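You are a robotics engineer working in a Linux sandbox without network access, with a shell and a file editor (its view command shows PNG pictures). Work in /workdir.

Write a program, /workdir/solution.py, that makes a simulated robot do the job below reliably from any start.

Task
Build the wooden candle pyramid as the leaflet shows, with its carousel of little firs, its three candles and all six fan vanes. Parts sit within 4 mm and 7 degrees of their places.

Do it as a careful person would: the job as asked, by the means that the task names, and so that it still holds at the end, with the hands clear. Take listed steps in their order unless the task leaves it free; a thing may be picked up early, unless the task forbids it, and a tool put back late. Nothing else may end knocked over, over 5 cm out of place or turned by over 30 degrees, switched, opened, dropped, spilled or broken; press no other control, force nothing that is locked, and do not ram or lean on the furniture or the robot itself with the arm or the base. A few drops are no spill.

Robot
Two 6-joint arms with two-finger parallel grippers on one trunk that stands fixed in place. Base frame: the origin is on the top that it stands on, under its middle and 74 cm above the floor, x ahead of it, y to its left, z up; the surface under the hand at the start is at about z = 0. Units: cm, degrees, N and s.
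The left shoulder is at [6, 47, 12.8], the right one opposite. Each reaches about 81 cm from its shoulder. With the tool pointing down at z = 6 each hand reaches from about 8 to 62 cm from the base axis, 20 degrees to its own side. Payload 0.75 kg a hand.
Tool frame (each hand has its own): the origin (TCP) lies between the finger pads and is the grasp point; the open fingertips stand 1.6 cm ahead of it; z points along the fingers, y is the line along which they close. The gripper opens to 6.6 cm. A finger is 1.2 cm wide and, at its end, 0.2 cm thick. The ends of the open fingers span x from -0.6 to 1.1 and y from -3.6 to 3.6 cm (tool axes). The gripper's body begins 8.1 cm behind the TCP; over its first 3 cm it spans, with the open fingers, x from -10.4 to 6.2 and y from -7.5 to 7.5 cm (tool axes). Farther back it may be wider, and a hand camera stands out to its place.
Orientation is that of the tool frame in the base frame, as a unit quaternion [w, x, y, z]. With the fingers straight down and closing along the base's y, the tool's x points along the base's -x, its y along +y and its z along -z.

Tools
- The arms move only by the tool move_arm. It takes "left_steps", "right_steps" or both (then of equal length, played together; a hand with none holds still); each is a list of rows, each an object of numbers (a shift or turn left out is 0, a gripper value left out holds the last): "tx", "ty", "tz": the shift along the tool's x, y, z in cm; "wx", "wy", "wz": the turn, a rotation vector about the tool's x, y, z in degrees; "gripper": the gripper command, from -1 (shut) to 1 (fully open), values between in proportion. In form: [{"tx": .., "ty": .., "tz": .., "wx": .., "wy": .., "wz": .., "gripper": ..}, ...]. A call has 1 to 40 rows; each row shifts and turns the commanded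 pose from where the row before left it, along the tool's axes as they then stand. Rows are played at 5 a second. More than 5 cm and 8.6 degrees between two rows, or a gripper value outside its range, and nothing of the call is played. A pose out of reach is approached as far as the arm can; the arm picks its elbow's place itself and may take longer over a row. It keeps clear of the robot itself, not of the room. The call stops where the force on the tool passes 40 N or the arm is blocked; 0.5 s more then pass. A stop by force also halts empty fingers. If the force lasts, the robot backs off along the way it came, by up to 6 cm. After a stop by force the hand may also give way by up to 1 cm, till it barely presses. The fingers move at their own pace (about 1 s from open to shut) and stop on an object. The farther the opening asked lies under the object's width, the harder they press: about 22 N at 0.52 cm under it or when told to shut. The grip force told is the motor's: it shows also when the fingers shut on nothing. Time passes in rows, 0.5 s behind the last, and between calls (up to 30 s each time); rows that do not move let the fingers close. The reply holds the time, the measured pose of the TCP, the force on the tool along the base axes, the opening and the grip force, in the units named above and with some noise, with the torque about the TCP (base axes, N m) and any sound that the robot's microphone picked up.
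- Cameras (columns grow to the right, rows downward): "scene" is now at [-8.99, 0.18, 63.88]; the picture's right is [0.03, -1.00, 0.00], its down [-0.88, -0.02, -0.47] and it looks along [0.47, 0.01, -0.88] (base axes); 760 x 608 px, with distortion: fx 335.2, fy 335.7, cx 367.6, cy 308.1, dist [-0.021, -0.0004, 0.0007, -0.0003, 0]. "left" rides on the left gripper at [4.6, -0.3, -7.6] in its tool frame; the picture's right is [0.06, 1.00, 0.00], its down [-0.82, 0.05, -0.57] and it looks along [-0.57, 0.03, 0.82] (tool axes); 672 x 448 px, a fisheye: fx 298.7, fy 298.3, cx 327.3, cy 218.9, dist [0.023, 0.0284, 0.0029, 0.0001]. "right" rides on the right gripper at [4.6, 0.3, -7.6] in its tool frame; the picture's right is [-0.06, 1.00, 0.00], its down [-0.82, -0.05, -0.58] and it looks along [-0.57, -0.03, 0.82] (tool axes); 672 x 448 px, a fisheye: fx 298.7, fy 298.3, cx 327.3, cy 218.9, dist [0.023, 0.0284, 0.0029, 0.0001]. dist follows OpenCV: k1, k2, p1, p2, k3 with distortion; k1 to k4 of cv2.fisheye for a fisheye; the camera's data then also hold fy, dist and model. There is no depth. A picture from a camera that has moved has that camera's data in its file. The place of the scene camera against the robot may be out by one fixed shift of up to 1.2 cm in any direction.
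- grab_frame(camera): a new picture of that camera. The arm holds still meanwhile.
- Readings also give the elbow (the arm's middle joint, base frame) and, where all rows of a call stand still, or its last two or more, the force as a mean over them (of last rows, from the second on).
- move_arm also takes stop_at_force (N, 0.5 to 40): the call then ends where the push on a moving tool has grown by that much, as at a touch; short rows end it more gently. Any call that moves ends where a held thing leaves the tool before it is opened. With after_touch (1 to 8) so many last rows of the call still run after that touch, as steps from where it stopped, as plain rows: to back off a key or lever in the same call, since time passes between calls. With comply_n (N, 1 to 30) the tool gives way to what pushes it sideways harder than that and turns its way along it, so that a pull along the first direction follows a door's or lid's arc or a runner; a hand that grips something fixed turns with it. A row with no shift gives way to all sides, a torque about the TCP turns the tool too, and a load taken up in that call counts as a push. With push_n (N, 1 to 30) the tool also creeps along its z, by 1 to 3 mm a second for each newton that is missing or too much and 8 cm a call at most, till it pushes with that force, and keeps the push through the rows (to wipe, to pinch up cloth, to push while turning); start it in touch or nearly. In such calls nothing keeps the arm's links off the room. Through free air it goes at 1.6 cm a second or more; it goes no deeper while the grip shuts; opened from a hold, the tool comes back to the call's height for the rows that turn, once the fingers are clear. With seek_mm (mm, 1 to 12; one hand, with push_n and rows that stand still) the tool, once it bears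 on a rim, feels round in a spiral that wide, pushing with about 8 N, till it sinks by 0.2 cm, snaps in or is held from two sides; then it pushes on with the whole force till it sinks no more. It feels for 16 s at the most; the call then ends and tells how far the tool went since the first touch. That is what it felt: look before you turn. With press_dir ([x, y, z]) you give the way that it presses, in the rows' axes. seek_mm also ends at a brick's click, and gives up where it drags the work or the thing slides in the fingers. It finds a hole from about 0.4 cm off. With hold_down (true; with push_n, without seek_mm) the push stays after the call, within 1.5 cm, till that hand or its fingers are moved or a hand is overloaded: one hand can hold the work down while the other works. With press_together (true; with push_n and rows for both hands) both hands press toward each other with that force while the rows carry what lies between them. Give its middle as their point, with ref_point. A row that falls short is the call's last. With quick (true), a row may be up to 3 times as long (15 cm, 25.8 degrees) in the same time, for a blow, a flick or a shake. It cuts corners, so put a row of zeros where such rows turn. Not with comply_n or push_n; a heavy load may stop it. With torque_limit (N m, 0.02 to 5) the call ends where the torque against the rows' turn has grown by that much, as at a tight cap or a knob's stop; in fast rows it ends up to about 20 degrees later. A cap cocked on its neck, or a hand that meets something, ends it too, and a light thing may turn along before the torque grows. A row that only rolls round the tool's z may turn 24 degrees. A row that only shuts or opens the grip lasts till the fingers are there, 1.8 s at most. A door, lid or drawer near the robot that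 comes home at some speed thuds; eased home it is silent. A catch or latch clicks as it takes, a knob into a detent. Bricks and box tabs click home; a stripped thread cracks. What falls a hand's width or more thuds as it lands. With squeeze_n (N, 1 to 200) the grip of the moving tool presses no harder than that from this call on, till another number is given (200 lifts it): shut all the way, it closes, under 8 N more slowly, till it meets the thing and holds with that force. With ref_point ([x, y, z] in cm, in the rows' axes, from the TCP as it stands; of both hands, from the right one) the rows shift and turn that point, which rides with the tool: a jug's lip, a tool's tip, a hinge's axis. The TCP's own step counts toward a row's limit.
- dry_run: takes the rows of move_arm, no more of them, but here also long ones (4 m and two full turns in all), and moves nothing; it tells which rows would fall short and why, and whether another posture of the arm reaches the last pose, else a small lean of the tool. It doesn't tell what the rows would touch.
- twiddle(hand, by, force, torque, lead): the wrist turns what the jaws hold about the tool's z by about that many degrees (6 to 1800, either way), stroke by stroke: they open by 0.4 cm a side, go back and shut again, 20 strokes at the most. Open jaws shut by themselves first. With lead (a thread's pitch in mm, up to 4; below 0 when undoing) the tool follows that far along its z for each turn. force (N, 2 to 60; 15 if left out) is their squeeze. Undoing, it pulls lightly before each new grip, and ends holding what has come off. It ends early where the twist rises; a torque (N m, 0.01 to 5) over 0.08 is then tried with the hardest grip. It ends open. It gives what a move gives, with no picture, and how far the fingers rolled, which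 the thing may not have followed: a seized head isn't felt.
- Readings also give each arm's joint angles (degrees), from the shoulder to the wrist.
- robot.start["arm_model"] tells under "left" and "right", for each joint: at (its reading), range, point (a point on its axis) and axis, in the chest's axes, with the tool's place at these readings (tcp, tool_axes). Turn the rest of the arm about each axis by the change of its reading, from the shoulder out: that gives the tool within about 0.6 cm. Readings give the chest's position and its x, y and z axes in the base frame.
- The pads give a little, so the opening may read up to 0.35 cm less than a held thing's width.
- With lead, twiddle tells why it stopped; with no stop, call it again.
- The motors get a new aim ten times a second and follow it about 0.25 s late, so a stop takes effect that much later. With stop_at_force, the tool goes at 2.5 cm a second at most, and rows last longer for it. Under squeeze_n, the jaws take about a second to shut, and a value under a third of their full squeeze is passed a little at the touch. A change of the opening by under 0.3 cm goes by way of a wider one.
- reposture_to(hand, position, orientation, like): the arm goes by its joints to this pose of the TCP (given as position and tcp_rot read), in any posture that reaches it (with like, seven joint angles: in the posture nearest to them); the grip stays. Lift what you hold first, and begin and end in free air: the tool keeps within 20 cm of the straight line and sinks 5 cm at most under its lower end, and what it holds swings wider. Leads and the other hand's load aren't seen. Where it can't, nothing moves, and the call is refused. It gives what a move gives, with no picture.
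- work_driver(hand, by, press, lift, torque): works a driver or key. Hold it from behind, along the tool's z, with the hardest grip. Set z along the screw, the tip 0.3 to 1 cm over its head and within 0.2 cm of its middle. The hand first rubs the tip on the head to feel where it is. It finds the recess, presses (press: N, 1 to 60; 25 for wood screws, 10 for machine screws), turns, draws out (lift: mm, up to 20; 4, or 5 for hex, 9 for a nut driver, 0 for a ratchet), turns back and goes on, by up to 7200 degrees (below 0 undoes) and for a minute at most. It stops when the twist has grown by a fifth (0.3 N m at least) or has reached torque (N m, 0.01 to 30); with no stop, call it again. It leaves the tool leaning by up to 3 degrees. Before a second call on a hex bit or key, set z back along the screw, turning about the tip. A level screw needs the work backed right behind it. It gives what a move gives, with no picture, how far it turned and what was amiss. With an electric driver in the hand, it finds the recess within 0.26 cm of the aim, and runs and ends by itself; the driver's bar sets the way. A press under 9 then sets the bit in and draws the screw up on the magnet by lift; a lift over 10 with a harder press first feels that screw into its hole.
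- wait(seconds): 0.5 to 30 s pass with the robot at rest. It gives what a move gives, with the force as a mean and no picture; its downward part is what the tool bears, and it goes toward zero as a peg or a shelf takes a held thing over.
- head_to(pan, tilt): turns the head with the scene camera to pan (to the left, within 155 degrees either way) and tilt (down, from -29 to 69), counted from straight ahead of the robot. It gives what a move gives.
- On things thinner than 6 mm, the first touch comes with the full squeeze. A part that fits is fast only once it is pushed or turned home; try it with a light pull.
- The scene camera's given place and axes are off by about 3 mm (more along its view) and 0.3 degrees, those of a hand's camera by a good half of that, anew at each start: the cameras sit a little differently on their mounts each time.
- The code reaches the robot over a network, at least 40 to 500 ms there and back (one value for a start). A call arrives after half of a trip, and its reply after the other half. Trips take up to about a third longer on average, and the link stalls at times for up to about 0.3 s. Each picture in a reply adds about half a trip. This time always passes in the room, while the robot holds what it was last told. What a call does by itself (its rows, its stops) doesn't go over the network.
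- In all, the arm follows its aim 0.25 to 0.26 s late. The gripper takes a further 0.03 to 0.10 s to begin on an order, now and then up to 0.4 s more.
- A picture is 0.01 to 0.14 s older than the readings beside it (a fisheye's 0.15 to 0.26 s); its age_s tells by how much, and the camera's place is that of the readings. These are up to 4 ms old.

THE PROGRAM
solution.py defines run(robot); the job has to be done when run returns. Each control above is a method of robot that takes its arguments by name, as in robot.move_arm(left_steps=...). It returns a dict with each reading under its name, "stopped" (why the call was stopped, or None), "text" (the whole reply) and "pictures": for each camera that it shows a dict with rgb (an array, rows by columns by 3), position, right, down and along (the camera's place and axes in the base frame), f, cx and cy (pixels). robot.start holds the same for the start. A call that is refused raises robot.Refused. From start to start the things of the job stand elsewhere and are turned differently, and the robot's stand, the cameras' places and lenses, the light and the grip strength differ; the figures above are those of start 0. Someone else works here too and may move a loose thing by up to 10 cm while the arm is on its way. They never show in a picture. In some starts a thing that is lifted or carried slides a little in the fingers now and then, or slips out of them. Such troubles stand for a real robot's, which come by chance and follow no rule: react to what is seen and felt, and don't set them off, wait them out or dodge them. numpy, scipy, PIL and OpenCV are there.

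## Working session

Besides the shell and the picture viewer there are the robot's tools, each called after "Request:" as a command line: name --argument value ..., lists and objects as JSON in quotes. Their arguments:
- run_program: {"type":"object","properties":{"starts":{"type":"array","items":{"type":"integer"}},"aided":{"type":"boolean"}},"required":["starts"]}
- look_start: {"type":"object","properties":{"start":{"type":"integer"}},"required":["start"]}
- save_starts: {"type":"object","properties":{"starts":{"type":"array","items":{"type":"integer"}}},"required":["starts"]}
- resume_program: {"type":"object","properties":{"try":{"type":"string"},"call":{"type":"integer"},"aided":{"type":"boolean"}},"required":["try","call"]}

Start 0 reads:
t: 0.0
left_position: [30.21, 18.41, 24.14]
left_tcp_rot: [-0.006, 0.003, 1.0, 0.008]
left_wrist_force: [0.7, 0.0, -0.3]
left_torque: [0.01, 0.05, -0.05]
left_gripper_width: 6.6
left_grasp_force: 0.0
left_joint angles: [49.7, 3.8, 0.0, 82.9, 0.0, 94.5, 49.4]
left_elbow: [11.1, 41.01, 42.31]
right_position: [33.54, -10.7, 21.21]
right_tcp_rot: [-0.006, -0.004, 1.0, -0.01]
right_wrist_force: [0.4, -0.4, -0.1]
right_torque: [-0.02, 0.06, 0.0]
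right_gripper_width: 6.6
right_grasp_force: 0.0
right_joint angles: [52.9, 20.6, 0.0, 64.8, -0.1, 95.9, 52.4]
right_elbow: [15.71, -34.08, 38.79]
chest position: [0.0, -0.01, 12.8]
chest axes: [[1.0, 0.0, 0.0], [0.0, 1.0, 0.0], [0.0, 0.0, 1.0]]
head pan, tilt: [1.4, 61.9]
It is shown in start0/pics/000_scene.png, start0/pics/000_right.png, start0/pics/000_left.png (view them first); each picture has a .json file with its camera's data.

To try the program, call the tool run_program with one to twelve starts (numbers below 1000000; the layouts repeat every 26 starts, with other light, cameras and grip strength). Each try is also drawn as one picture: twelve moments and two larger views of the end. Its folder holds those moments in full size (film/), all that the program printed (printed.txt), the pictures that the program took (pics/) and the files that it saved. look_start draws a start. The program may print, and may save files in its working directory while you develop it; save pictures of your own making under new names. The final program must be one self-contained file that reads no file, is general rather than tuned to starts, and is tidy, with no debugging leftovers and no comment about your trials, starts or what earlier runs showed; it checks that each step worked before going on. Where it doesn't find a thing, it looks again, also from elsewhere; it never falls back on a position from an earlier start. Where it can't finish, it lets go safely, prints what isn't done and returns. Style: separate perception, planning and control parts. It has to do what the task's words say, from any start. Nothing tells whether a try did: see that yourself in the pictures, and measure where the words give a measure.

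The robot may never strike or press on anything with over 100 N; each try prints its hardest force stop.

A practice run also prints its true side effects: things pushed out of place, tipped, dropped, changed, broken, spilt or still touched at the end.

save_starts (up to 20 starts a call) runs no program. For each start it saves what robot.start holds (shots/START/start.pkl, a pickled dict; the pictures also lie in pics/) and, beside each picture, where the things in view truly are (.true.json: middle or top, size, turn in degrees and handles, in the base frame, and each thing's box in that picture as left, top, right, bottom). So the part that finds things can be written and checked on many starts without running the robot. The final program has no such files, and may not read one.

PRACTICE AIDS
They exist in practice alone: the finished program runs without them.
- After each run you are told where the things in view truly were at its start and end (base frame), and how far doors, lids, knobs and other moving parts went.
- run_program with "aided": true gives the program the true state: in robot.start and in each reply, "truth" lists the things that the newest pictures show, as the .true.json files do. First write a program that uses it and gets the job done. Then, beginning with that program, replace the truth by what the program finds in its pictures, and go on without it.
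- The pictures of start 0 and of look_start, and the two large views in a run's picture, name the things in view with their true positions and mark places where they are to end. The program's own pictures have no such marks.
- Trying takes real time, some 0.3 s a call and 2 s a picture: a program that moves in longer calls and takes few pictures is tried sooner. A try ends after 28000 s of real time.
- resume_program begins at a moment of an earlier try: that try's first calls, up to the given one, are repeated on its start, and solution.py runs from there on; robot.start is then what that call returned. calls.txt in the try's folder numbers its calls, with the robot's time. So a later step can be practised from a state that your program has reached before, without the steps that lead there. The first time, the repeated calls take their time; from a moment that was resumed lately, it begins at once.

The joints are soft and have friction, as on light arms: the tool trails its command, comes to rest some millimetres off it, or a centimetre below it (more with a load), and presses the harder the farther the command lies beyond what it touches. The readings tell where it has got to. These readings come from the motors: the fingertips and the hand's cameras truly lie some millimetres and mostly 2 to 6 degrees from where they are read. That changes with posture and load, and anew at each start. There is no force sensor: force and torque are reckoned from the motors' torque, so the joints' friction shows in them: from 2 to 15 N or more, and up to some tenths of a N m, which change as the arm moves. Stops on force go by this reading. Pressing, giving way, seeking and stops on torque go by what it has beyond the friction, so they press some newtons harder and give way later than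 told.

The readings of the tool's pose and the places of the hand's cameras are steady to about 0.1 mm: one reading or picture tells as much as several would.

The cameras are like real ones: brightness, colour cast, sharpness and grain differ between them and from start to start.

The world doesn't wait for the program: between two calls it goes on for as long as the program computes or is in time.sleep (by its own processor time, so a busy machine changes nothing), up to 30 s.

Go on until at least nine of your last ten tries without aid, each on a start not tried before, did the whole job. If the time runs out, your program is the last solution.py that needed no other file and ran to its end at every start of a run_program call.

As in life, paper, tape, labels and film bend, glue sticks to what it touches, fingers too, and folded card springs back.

```bash
cd /workdir && ls -laR . | head -50 && cat start0/pics/*.json && nproc && free -g && python3 -c "import cv2, scipy, numpy; print(cv2.__version__, scipy.__version__, numpy.__version__)"; python3 --version; pip list 2>/dev/null
```

```text
.:
total 16
drwxr-xr-x  4 agent agent 4096 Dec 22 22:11 .
drwxr-xr-x 22 root  root  4096 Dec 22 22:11 ..
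drwxr-xr-x  2 agent agent 4096 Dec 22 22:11 pics
drwxr-xr-x  3 agent agent 4096 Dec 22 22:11 start0

./pics:
total 8
drwxr-xr-x 2 agent agent 4096 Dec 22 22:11 .
drwxr-xr-x 4 agent agent 4096 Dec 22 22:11 ..

./start0:
total 12
drwxr-xr-x 3 agent agent 4096 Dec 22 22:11 .
drwxr-xr-x 4 agent agent 4096 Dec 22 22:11 ..
drwxr-xr-x 2 agent agent 4096 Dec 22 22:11 pics

./start0/pics:
total 1336
drwxr-xr-x 2 agent agent   4096 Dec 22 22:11 .
drwxr-xr-x 3 agent agent   4096 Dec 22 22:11 ..
-rw-r--r-- 1 agent agent    268 Jan  1  1970 000_left.json
-rw-r--r-- 1 agent agent 373107 Jan  1  1970 000_left.png
-rw-r--r-- 1 agent agent    272 Jan  1  1970 000_right.json
-rw-r--r-- 1 agent agent 344999 Jan  1  1970 000_right.png
-rw-r--r-- 1 agent agent    272 Jan  1  1970 000_scene.json
-rw-r--r-- 1 agent agent 618978 Jan  1  1970 000_scene.png
{"position": [25.56, 17.86, 31.72], "right": [-0.054, 0.9984, 0.0147], "down": [0.8241, 0.0362, 0.5652], "along": [0.5638, 0.0426, -0.8248], "f": 298.7, "cx": 327.3, "cy": 218.9, "fy": 298.3, "dist": [0.023, 0.0284, 0.0029, 0.0001], "model": "fisheye", "age_s": 0.157}{"position": [28.96, -10.18, 28.84], "right": [0.0528, 0.9984, -0.0217], "down": [0.8238, -0.0313, 0.5661], "along": [0.5644, -0.0478, -0.8241], "f": 298.7, "cx": 327.3, "cy": 218.9, "fy": 298.3, "dist": [0.023, 0.0284, 0.0029, 0.0001], "model": "fisheye", "age_s": 0.185}{"position": [-8.99, 0.18, 63.88], "right": [0.025, -0.9997, 0.0], "down": [-0.8818, -0.0221, -0.4711], "along": [0.4709, 0.0118, -0.8821], "f": 335.2, "cx": 367.6, "cy": 308.1, "fy": 335.7, "dist": [-0.021, -0.0004, 0.0007, -0.0003, 0], "model": "radial", "age_s": 0.028}2
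               total        used        free      shared  buff/cache   available
Mem:               3           0           3           0           0           3
Swap:              0           0           0
4.12.0 1.16.1 2.3.5
Python 3.13.15
```

View /workdir/start0/pics/000_scene.png

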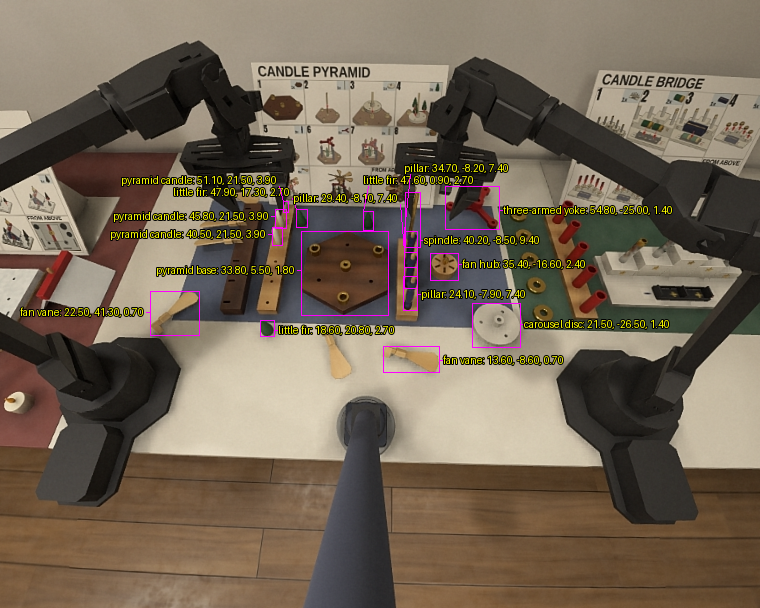

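View /workdir/start0/pics/000_right.png

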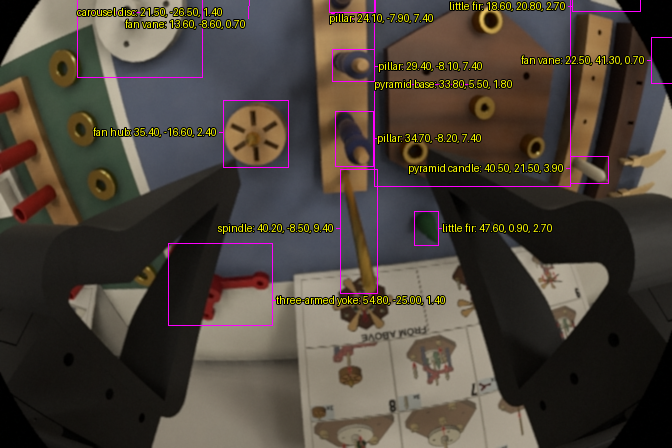

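View /workdir/start0/pics/000_left.png

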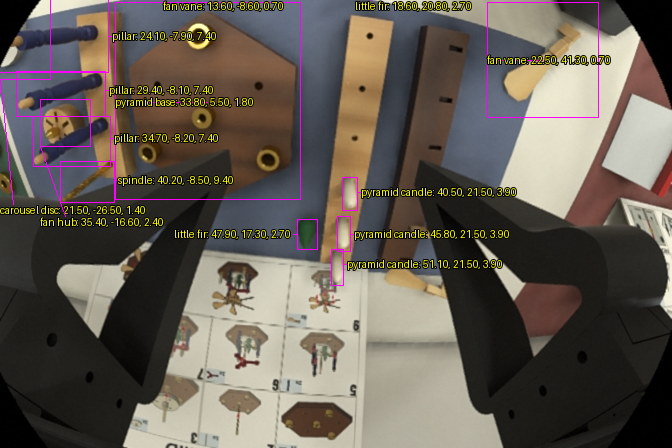

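Request:
save_starts --starts '[0,1,2,3,4,5,6,7,8,9,10,11,12]'

```text
shots/0: start.pkl, pics/000_scene.true.json, pics/000_right.true.json, pics/000_left.true.json
shots/1: start.pkl, pics/000_scene.true.json, pics/000_right.true.json, pics/000_left.true.json
shots/2: start.pkl, pics/000_scene.true.json, pics/000_right.true.json, pics/000_left.true.json
shots/3: start.pkl, pics/000_scene.true.json, pics/000_right.true.json, pics/000_left.true.json
shots/4: start.pkl, pics/000_scene.true.json, pics/000_right.true.json, pics/000_left.true.json
shots/5: start.pkl, pics/000_scene.true.json, pics/000_right.true.json, pics/000_left.true.json
shots/6: start.pkl, pics/000_scene.true.json, pics/000_right.true.json, pics/000_left.true.json
shots/7: start.pkl, pics/000_scene.true.json, pics/000_right.true.json, pics/000_left.true.json
shots/8: start.pkl, pics/000_scene.true.json, pics/000_right.true.json, pics/000_left.true.json
shots/9: start.pkl, pics/000_scene.true.json, pics/000_right.true.json, pics/000_left.true.json
shots/10: start.pkl, pics/000_scene.true.json, pics/000_right.true.json, pics/000_left.true.json
shots/11: start.pkl, pics/000_scene.true.json, pics/000_right.true.json, pics/000_left.true.json
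shots/12: start.pkl, pics/000_scene.true.json, pics/000_right.true.json, pics/000_left.true.json
```

```bash
cd /workdir && ls -la shots/0 shots/0/pics && cat shots/0/pics/000_scene.true.json && echo && python3 -c "
import pickle, numpy as np
d=pickle.load(open('shots/0/start.pkl','rb'))
for k,v in d.items():
    if k=='pictures':
        for c,p in v.items():
            print(c,{kk:(vv.shape if hasattr(vv,'shape') and kk=='rgb' else vv) for kk,vv in p.items()})
    else: print(k,':',v)
"
```

```text
shots/0:
total 3136
drwxr-xr-x  3 agent agent    4096 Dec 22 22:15 .
drwxr-xr-x 15 agent agent    4096 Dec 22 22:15 ..
drwxr-xr-x  2 agent agent    4096 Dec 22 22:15 pics
-rw-r--r--  1 agent agent 3197607 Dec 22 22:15 start.pkl

shots/0/pics:
total 1348
drwxr-xr-x 2 agent agent   4096 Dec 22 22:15 .
drwxr-xr-x 3 agent agent   4096 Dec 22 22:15 ..
-rw-r--r-- 1 agent agent    268 Jan  1  1970 000_left.json
-rw-r--r-- 1 agent agent 371039 Jan  1  1970 000_left.png
-rw-r--r-- 1 agent agent   2497 Jan  1  1970 000_left.true.json
-rw-r--r-- 1 agent agent    272 Jan  1  1970 000_right.json
-rw-r--r-- 1 agent agent 342636 Jan  1  1970 000_right.png
-rw-r--r-- 1 agent agent   2477 Jan  1  1970 000_right.true.json
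-rw-r--r-- 1 agent agent    272 Jan  1  1970 000_scene.json
-rw-r--r-- 1 agent agent 627747 Jan  1  1970 000_scene.png
-rw-r--r-- 1 agent agent   2571 Jan  1  1970 000_scene.true.json
{"time_s": 0.0, "things": [{"name": "pyramid base", "centre": [33.8, 5.5, 1.8], "size": [18.7, 21.6, 3.6], "yaw": -90.0, "tilt": 0, "foot_top_z": [0.0, 3.6], "box": [301, 231, 388, 315]}, {"name": "spindle", "centre": [40.2, -8.5, 9.4], "size": [0.8, 0.8, 17.5], "yaw": -92.0, "tilt": 1, "foot_top_z": [0.6, 18.1], "box": [405, 192, 420, 247]}, {"name": "carousel disc", "centre": [21.5, -26.5, 1.4], "size": [9.6, 9.6, 2.8], "yaw": 58.0, "tilt": 0, "foot_top_z": [0.0, 2.8], "box": [472, 303, 520, 347]}, {"name": "three-armed yoke", "centre": [54.8, -25.0, 1.4], "size": [13.8, 12.3, 2.8], "yaw": 1.0, "tilt": 0, "foot_top_z": [0.0, 2.8], "box": [445, 186, 499, 229]}, {"name": "fan hub", "centre": [35.4, -16.6, 2.4], "size": [5.8, 5.8, 4.8], "yaw": -5.0, "tilt": 0, "foot_top_z": [0.0, 4.8], "box": [430, 253, 458, 280]}, {"name": "little fir", "centre": [18.6, 20.8, 2.7], "size": [2.5, 2.5, 5.4], "yaw": -80.0, "tilt": 0, "foot_top_z": [0.0, 5.4], "box": [260, 320, 274, 336]}, {"name": "pillar", "centre": [24.1, -7.9, 7.4], "size": [1.6, 1.6, 12.1], "yaw": -92.0, "tilt": 0, "foot_top_z": [1.3, 13.4], "box": [403, 276, 417, 310]}, {"name": "pyramid candle", "centre": [40.5, 21.5, 3.9], "size": [1.4, 1.4, 6.5], "yaw": -90.0, "tilt": 0, "foot_top_z": [0.6, 7.1], "box": [272, 227, 282, 245]}, {"name": "little fir", "centre": [47.9, 17.3, 2.7], "size": [2.5, 2.5, 5.4], "yaw": 69.0, "tilt": 0, "foot_top_z": [0.0, 5.4], "box": [296, 209, 307, 227]}, {"name": "pillar", "centre": [29.4, -8.1, 7.4], "size": [1.6, 1.6, 12.1], "yaw": -92.0, "tilt": 0, "foot_top_z": [1.3, 13.4], "box": [404, 252, 417, 288]}, {"name":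 "pyramid candle", "centre": [45.8, 21.5, 3.9], "size": [1.4, 1.4, 6.5], "yaw": -90.0, "tilt": 0, "foot_top_z": [0.6, 7.1], "box": [275, 209, 286, 228]}, {"name": "little fir", "centre": [47.6, 0.9, 2.7], "size": [2.5, 2.5, 5.4], "yaw": -24.0, "tilt": 0, "foot_top_z": [0.0, 5.4], "box": [363, 211, 373, 230]}, {"name": "pillar", "centre": [34.7, -8.2, 7.4], "size": [1.6, 1.6, 12.1], "yaw": -92.0, "tilt": 0, "foot_top_z": [1.3, 13.4], "box": [404, 231, 417, 267]}, {"name": "pyramid candle", "centre": [51.1, 21.5, 3.9], "size": [1.4, 1.4, 6.5], "yaw": -90.0, "tilt": 0, "foot_top_z": [0.6, 7.1], "box": [283, 201, 288, 212]}, {"name": "fan vane", "centre": [22.5, 41.3, 0.7], "size": [11.1, 3.8, 3.1], "yaw": -32.0, "tilt": 32, "foot_top_z": [-2.5, 3.9], "box": [150, 291, 199, 335]}, {"name": "fan vane", "centre": [13.6, -8.6, 0.7], "size": [11.1, 3.8, 3.1], "yaw": -103.0, "tilt": 32, "foot_top_z": [-2.5, 3.9], "box": [383, 346, 439, 372]}]}
stopped : None
text : t: 0.0
left_position: [30.21, 18.41, 24.14]
left_tcp_rot: [-0.006, 0.003, 1.0, 0.008]
left_wrist_force: [0.7, 0.0, -0.3]
left_torque: [0.01, 0.05, -0.05]
left_gripper_width: 6.6
left_grasp_force: 0.0
left_joint angles: [49.7, 3.8, 0.0, 82.9, 0.0, 94.5, 49.4]
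left_elbow: [11.1, 41.01, 42.31]
right_position: [33.54, -10.7, 21.21]
right_tcp_rot: [-0.006, -0.004, 1.0, -0.01]
right_wrist_force: [0.4, -0.4, -0.1]
right_torque: [-0.02, 0.06, 0.0]
right_gripper_width: 6.6
right_grasp_force: 0.0
right_joint angles: [52.9, 20.6, 0.0, 64.8, -0.1, 95.9, 52.4]
right_elbow: [15.71, -34.08, 38.79]
chest position: [0.0, -0.01, 12.8]
chest axes: [[1.0, 0.0, 0.0], [0.0, 1.0, 0.0], [0.0, 0.0, 1.0]]
head pan, tilt: [1.4, 61.9]
t : 0.0
left_position : [30.21, 18.41, 24.14]
left_tcp_rot : [-0.006, 0.003, 1.0, 0.008]
left_wrist_force : [0.7, 0.0, -0.3]
left_torque : [0.01, 0.05, -0.05]
left_gripper_width : 6.6
left_grasp_force : 0.0
left_joint angles : [49.7, 3.8, 0.0, 82.9, 0.0, 94.5, 49.4]
left_elbow : [11.1, 41.01, 42.31]
right_position : [33.54, -10.7, 21.21]
right_tcp_rot : [-0.006, -0.004, 1.0, -0.01]
right_wrist_force : [0.4, -0.4, -0.1]
right_torque : [-0.02, 0.06, 0.0]
right_gripper_width : 6.6
right_grasp_force : 0.0
right_joint angles : [52.9, 20.6, 0.0, 64.8, -0.1, 95.9, 52.4]
right_elbow : [15.71, -34.08, 38.79]
chest position : [0.0, -0.01, 12.8]
chest axes : [[1.0, 0.0, 0.0], [0.0, 1.0, 0.0], [0.0, 0.0, 1.0]]
head pan, tilt : [1.4, 61.9]
scene {'position': array([-8.99,  0.18, 63.88]), 'right': array([ 0.025 , -0.9997,  0.    ]), 'down': array([-0.8818, -0.0221, -0.4711]), 'along': array([ 0.4709,  0.0118, -0.8821]), 'f': 335.2, 'cx': 367.6, 'cy': 308.1, 'fy': 335.7, 'dist': array([-0.021 , -0.0004,  0.0007, -0.0003,  0.    ]), 'model': 'radial', 'age_s': 0.028, 'rgb': (608, 760, 3)}
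right {'position': array([ 28.96, -10.18,  28.84]), 'right': array([ 0.0528,  0.9984, -0.0217]), 'down': array([ 0.8238, -0.0313,  0.5661]), 'along': array([ 0.5644, -0.0478, -0.8241]), 'f': 298.7, 'cx': 327.3, 'cy': 218.9, 'fy': 298.3, 'dist': array([0.023 , 0.0284, 0.0029, 0.0001]), 'model': 'fisheye', 'age_s': 0.185, 'rgb': (448, 672, 3)}
left {'position': array([25.56, 17.86, 31.72]), 'right': array([-0.054 ,  0.9984,  0.0147]), 'down': array([0.8241, 0.0362, 0.5652]), 'along': array([ 0.5638,  0.0426, -0.8248]), 'f': 298.7, 'cx': 327.3, 'cy': 218.9, 'fy': 298.3, 'dist': array([0.023 , 0.0284, 0.0029, 0.0001]), 'model': 'fisheye', 'age_s': 0.157, 'rgb': (448, 672, 3)}
arm_model : {'left': {'at': [49.75, 3.77, 0.0, 82.87, 0.0, 94.52, 49.39], 'range': [[-175.0, 175.0], [-104.0, 70.0], [0.0, 0.0], [2.0, 178.0], [-175.0, 175.0], [-105.0, 126.0], [-175.0, 175.0]], 'point': [[6.0, 47.0, -4.8], [6.0, 47.0, 0.0], [6.0, 47.0, 0.0], [11.12, 40.96, 29.55], [24.02, 25.72, 30.72], [30.47, 18.1, 31.3], [30.33, 18.26, 20.83]], 'axis': [[0.0, 0.0, -1.0], [0.7632, 0.6462, 0.0], [0.0, 0.0, 0.0], [0.7632, 0.6462, 0.0], [-0.6451, 0.7619, -0.0585], [0.7632, 0.6462, -0.0001], [0.0132, -0.0155, 0.9998]], 'slides': [False, False, False, False, False, False, False], 'tcp': [30.21, 18.41, 11.33], 'tool_axes': [[-0.9999, 0.0053, 0.0125], [0.0055, 0.9999, 0.0154], [-0.0124, 0.0155, -0.9998]]}, 'right': {'at': [52.87, 20.59, 0.0, 64.82, -0.12, 95.9, 52.42], 'range': [[-175.0, 175.0], [-104.0, 70.0], [0.0, 0.0], [2.0, 178.0], [-175.0, 175.0], [-105.0, 126.0], [-175.0, 175.0]], 'point': [[6.0, -47.0, -4.8], [6.0, -47.0, 0.0], [6.0, -47.0, 0.0], [15.73, -34.14, 25.99], [27.77, -18.25, 27.59], [33.78, -10.3, 28.39], [33.66, -10.5, 17.92]], 'axis': [[0.0, 0.0, 1.0], [-0.7973, 0.6036, 0.0], [0.0, 0.0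, 0.0], [-0.7973, 0.6036, 0.0], [0.6017, 0.7947, 0.08], [-0.7972, 0.6037, -0.002], [-0.0122, -0.0195, -0.9997]], 'slides': [False, False, False, False, False, False, False], 'tcp': [33.55, -10.69, 8.42], 'tool_axes': [[-0.9999, -0.0067, 0.0115], [-0.007, 0.9998, -0.0194], [-0.0114, -0.0195, -0.9997]]}}
```

Request:
look_start --start 1

```text
t: 0.0
left_position: [31.2, 32.34, 28.99]
left_tcp_rot: [-0.008, -0.001, 1.0, 0.005]
left_wrist_force: [0.4, -0.6, -0.5]
left_torque: [0.0, 0.0, -0.01]
left_gripper_width: 6.59
left_grasp_force: 0.0
left_joint angles: [30.2, -11.1, 0.0, 90.4, 0.0, 101.8, 30.3]
left_elbow: [6.11, 47.01, 43.39]
right_position: [28.5, -3.04, 21.15]
right_tcp_rot: [-0.006, -0.004, 1.0, -0.01]
right_wrist_force: [-0.3, -0.1, 0.9]
right_torque: [-0.02, -0.02, 0.04]
right_gripper_width: 6.59
right_grasp_force: 0.3
right_joint angles: [62.8, 30.4, 0.0, 49.1, 0.2, 101.8, 62.3]
right_elbow: [15.32, -28.9, 35.7]
chest position: [-0.01, -0.01, 12.8]
chest axes: [[1.0, 0.0004, 0.0], [-0.0004, 1.0, 0.0], [0.0, 0.0, 1.0]]
head pan, tilt: [13.6, 59.1]
pictures: runs/002_start1/pics/000_scene.png, runs/002_start1/pics/000_right.png, runs/002_start1/pics/000_left.png
```

View /workdir/runs/002_start1/pics/000_scene.png

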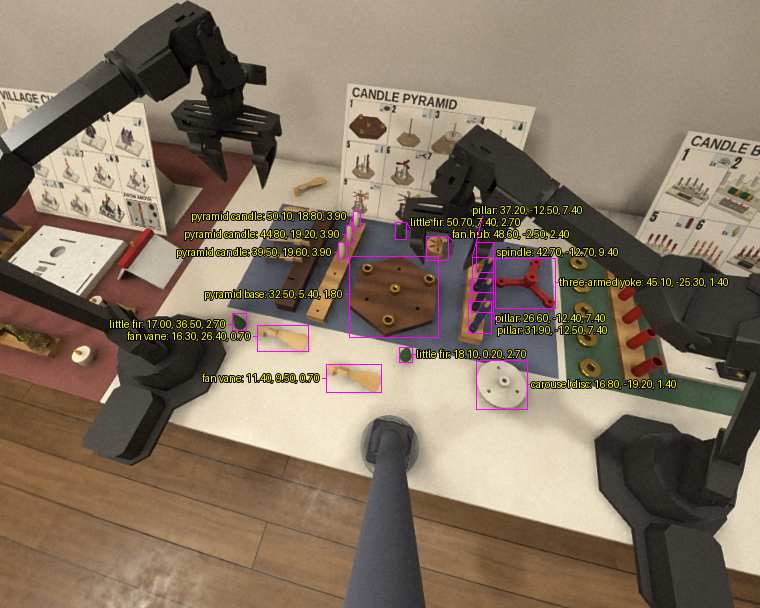

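```bash
cd /workdir && python3 -c "
from PIL import Image
import pickle
ims=[Image.fromarray(pickle.load(open(f'shots/{i}/start.pkl','rb'))['pictures']['scene']['rgb']).crop((0,0,760,480)) for i in range(2,8)]
W=Image.new('RGB',(1520,1440))
for i,m in enumerate(ims): W.paste(m,((i%2)*760,(i//2)*480))
W.save('/tmp/m.png')
"
```

```text
(no output)
```

View /tmp/m.png

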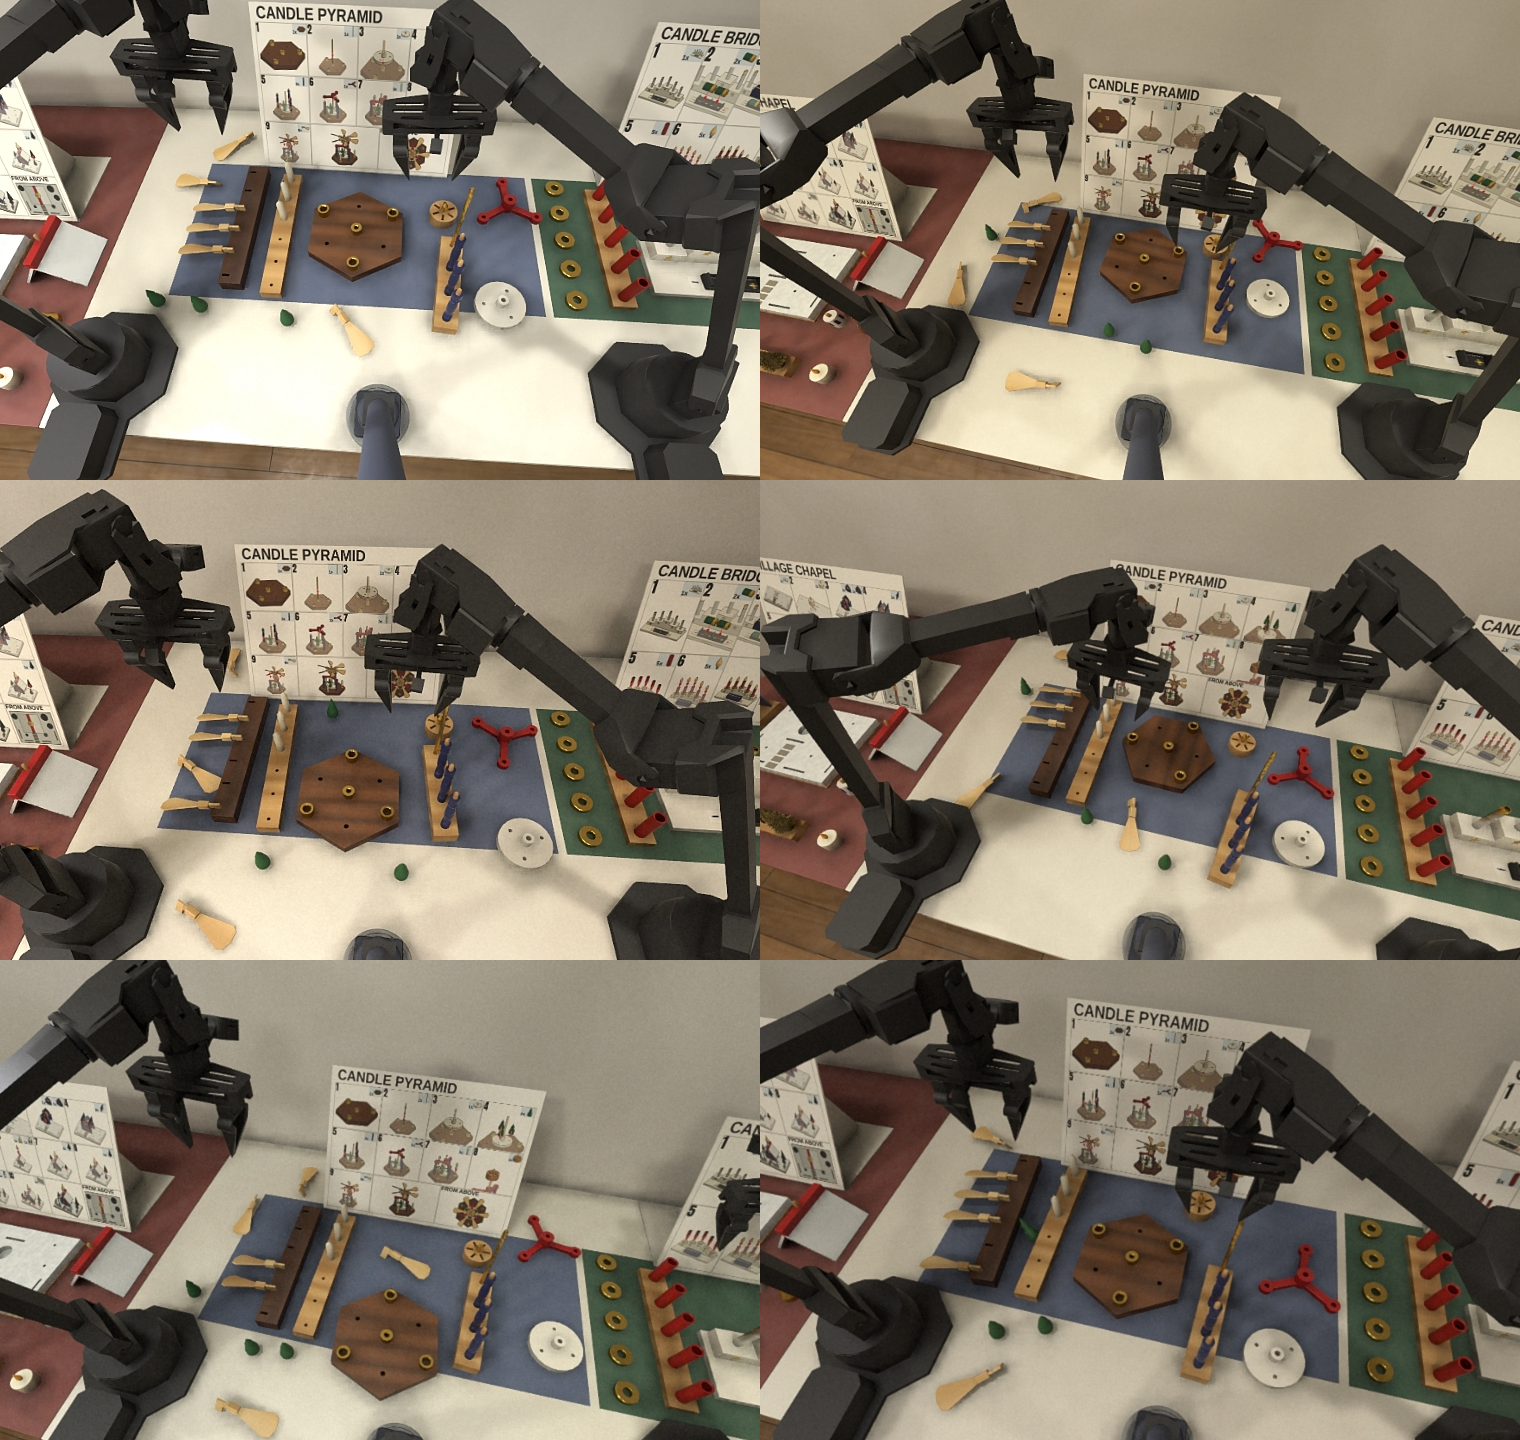

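Request:
save_starts --starts '[13,14,15,16,17,18,19,20,21,22,23,24,25]'

```text
shots/13: start.pkl, pics/000_scene.true.json, pics/000_right.true.json, pics/000_left.true.json
shots/14: start.pkl, pics/000_scene.true.json, pics/000_right.true.json, pics/000_left.true.json
shots/15: start.pkl, pics/000_scene.true.json, pics/000_right.true.json, pics/000_left.true.json
shots/16: start.pkl, pics/000_scene.true.json, pics/000_right.true.json, pics/000_left.true.json
shots/17: start.pkl, pics/000_scene.true.json, pics/000_right.true.json, pics/000_left.true.json
shots/18: start.pkl, pics/000_scene.true.json, pics/000_right.true.json, pics/000_left.true.json
shots/19: start.pkl, pics/000_scene.true.json, pics/000_right.true.json, pics/000_left.true.json
shots/20: start.pkl, pics/000_scene.true.json, pics/000_right.true.json, pics/000_left.true.json
shots/21: start.pkl, pics/000_scene.true.json, pics/000_right.true.json, pics/000_left.true.json
shots/22: start.pkl, pics/000_scene.true.json, pics/000_right.true.json, pics/000_left.true.json
shots/23: start.pkl, pics/000_scene.true.json, pics/000_right.true.json, pics/000_left.true.json
shots/24: start.pkl, pics/000_scene.true.json, pics/000_right.true.json, pics/000_left.true.json
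shots/25: start.pkl, pics/000_scene.true.json, pics/000_right.true.json, pics/000_left.true.json
```

```bash
cd /workdir && python3 -c "
import json,glob
for i in range(0,5):
    seen={}
    for f in glob.glob(f'shots/{i}/pics/*.true.json'):
        d=json.load(open(f))
        for t in d['things']:
            seen[(t['name'],tuple(t['centre']))]=t
        ks=set(d.keys())
    print('==',i,ks)
    for k,t in sorted(seen.items()):
        print('  ',t['name'],t['centre'],t['yaw'],t['tilt'],t['foot_top_z'],{a:b for a,b in t.items() if a not in ('name','centre','size','yaw','tilt','foot_top_z','box')})
"
```

```text
== 0 {'things', 'time_s'}
   carousel disc [21.5, -26.5, 1.4] 58.0 0 [0.0, 2.8] {}
   fan hub [35.4, -16.6, 2.4] -5.0 0 [0.0, 4.8] {}
   fan vane [13.6, -8.6, 0.7] -103.0 32 [-2.5, 3.9] {}
   fan vane [22.5, 41.3, 0.7] -32.0 32 [-2.5, 3.9] {}
   little fir [18.6, 20.8, 2.7] -80.0 0 [0.0, 5.4] {}
   little fir [47.6, 0.9, 2.7] -24.0 0 [0.0, 5.4] {}
   little fir [47.9, 17.3, 2.7] 69.0 0 [0.0, 5.4] {}
   pillar [24.1, -7.9, 7.4] -92.0 0 [1.3, 13.4] {}
   pillar [29.4, -8.1, 7.4] -92.0 0 [1.3, 13.4] {}
   pillar [34.7, -8.2, 7.4] -92.0 0 [1.3, 13.4] {}
   pyramid base [33.8, 5.5, 1.8] -90.0 0 [0.0, 3.6] {}
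   pyramid candle [40.5, 21.5, 3.9] -90.0 0 [0.6, 7.1] {}
   pyramid candle [45.8, 21.5, 3.9] -90.0 0 [0.6, 7.1] {}
   pyramid candle [51.1, 21.5, 3.9] -90.0 0 [0.6, 7.1] {}
   spindle [40.2, -8.5, 9.4] -92.0 1 [0.6, 18.1] {}
   three-armed yoke [54.8, -25.0, 1.4] 1.0 0 [0.0, 2.8] {}
== 1 {'things', 'time_s'}
   carousel disc [16.8, -19.2, 1.4] 103.0 0 [0.0, 2.8] {}
   fan hub [48.6, -2.5, 2.4] 3.0 0 [0.0, 4.8] {}
   fan vane [11.4, 9.5, 0.7] -93.0 32 [-2.5, 3.9] {}
   fan vane [16.3, 26.4, 0.7] -93.0 32 [-2.5, 3.9] {}
   little fir [17.0, 36.5, 2.7] 127.0 0 [0.0, 5.4] {}
   little fir [18.1, 0.2, 2.7] -130.0 0 [0.0, 5.4] {}
   little fir [50.7, 7.4, 2.7] 23.0 0 [0.0, 5.4] {}
   pillar [26.6, -12.4, 7.4] -90.0 0 [1.3, 13.4] {}
   pillar [31.9, -12.5, 7.4] -90.0 0 [1.3, 13.4] {}
   pillar [37.2, -12.5, 7.4] -90.0 0 [1.3, 13.4] {}
   pyramid base [32.5, 5.4, 1.8] -89.0 0 [0.0, 3.6] {}
   pyramid candle [39.5, 19.6, 3.9] -94.0 0 [0.6, 7.1] {}
   pyramid candle [44.8, 19.2, 3.9] -94.0 0 [0.6, 7.1] {}
   pyramid candle [50.1, 18.8, 3.9] -94.0 0 [0.6, 7.1] {}
   spindle [42.7, -12.7, 9.4] -90.0 1 [0.6, 18.1] {}
   three-armed yoke [45.1, -25.3, 1.4] -106.0 0 [0.0, 2.8] {}
== 2 {'things', 'time_s'}
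   carousel disc [22.4, -22.1, 1.4] -177.0 0 [0.0, 2.8] {}
   fan hub [42.9, -11.7, 2.4] -68.0 0 [0.0, 4.8] {}
   fan vane [15.5, 5.9, 0.7] -141.0 32 [-2.5, 3.9] {}
   fan vane [29.8, 35.4, 2.6] 90.0 3 [0.7, 4.4] {}
   little fir [16.7, 17.6, 2.7] -55.0 0 [0.0, 5.4] {}
   little fir [18.4, 34.4, 2.7] 166.0 0 [0.0, 5.4] {}
   little fir [19.0, 42.9, 2.7] -9.0 0 [0.0, 5.4] {}
   pillar [18.3, -11.6, 7.4] -95.0 0 [1.3, 13.4] {}
   pillar [23.5, -12.0, 7.4] -95.0 0 [1.3, 13.4] {}
   pillar [28.8, -12.5, 7.4] -95.0 0 [1.3, 13.4] {}
   pyramid base [36.7, 6.2, 1.8] -90.0 0 [0.0, 3.6] {}
   pyramid candle [39.1, 21.6, 3.9] -90.0 0 [0.6, 7.1] {}
   pyramid candle [44.4, 21.7, 3.9] -90.0 0 [0.6, 7.1] {}
   pyramid candle [49.7, 21.7, 3.9] -90.0 0 [0.6, 7.1] {}
   spindle [34.3, -13.2, 9.4] -95.0 1 [0.6, 18.1] {}
   three-armed yoke [48.3, -25.8, 1.4] -86.0 0 [0.0, 2.8] {}
== 3 {'things', 'time_s'}
   carousel disc [32.2, -23.4, 1.4] -151.0 0 [0.0, 2.8] {}
   fan hub [44.3, -10.7, 2.4] -77.0 0 [0.0, 4.8] {}
   fan vane [3.9, 22.9, 0.7] 92.0 32 [-2.5, 3.9] {}
   fan vane [22.5, 47.2, 0.7] -165.0 32 [-2.5, 3.9] {}
   little fir [15.2, 1.8, 2.7] 118.0 0 [0.0, 5.4] {}
   little fir [17.3, 10.1, 2.7] -5.0 0 [0.0, 5.4] {}
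   little fir [37.4, 44.6, 2.7] 150.0 0 [0.0, 5.4] {}
   pillar [21.2, -12.1, 7.4] -91.0 0 [1.3, 13.4] {}
   pillar [26.5, -12.1, 7.4] -91.0 0 [1.3, 13.4] {}
   pillar [31.8, -12.2, 7.4] -91.0 0 [1.3, 13.4] {}
   pyramid base [36.1, 5.6, 1.8] -95.0 0 [0.0, 3.6] {}
   pyramid candle [34.5, 22.5, 3.9] -86.0 0 [0.6, 7.1] {}
   pyramid candle [39.8, 22.8, 3.9] -86.0 0 [0.6, 7.1] {}
   pyramid candle [45.1, 23.2, 3.9] -86.0 0 [0.6, 7.1] {}
   spindle [37.3, -12.4, 9.4] -91.0 1 [0.6, 18.1] {}
   three-armed yoke [49.1, -26.4, 1.4] -180.0 0 [0.0, 2.8] {}
== 4 {'things', 'time_s'}
   carousel disc [22.1, -25.0, 1.4] 139.0 0 [0.0, 2.8] {}
   fan hub [47.7, -10.3, 2.4] -172.0 0 [0.0, 4.8] {}
   fan vane [4.6, 28.0, 0.7] -118.0 32 [-2.5, 3.9] {}
   fan vane [24.5, 35.4, 2.6] 90.0 3 [0.7, 4.4] {}
   little fir [15.0, -3.2, 2.7] 85.0 0 [0.0, 5.4] {}
   little fir [15.3, 20.6, 2.7] -13.0 0 [0.0, 5.4] {}
   little fir [50.3, 12.7, 2.7] -110.0 0 [0.0, 5.4] {}
   pillar [23.8, -10.6, 7.4] -85.0 0 [1.3, 13.4] {}
   pillar [29.1, -10.1, 7.4] -85.0 0 [1.3, 13.4] {}
   pillar [34.4, -9.7, 7.4] -85.0 0 [1.3, 13.4] {}
   pyramid base [29.2, 7.1, 1.8] 92.0 0 [0.0, 3.6] {}
   pyramid candle [39.0, 21.9, 3.9] -87.0 0 [0.6, 7.1] {}
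   pyramid candle [44.3, 22.2, 3.9] -87.0 0 [0.6, 7.1] {}
   pyramid candle [49.6, 22.5, 3.9] -87.0 0 [0.6, 7.1] {}
   spindle [39.9, -9.3, 9.4] -85.0 1 [0.6, 18.1] {}
   three-armed yoke [44.5, -23.9, 1.4] 82.0 0 [0.0, 2.8] {}
```

```bash
cd /workdir && python3 -c "
from PIL import Image, ImageDraw
import pickle
for n,rng in enumerate([range(8,17),range(17,26)]):
    W=Image.new('RGB',(1800,1260))
    for j,i in enumerate(rng):
        m=Image.fromarray(pickle.load(open(f'shots/{i}/start.pkl','rb'))['pictures']['scene']['rgb']).crop((60,60,660,480))
        ImageDraw.Draw(m).text((5,5),str(i),fill=(255,0,0))
        W.paste(m,((j%3)*600,(j//3)*420))
    W.save(f'/tmp/m{n}.png')
"
```

```text
(no output)
```

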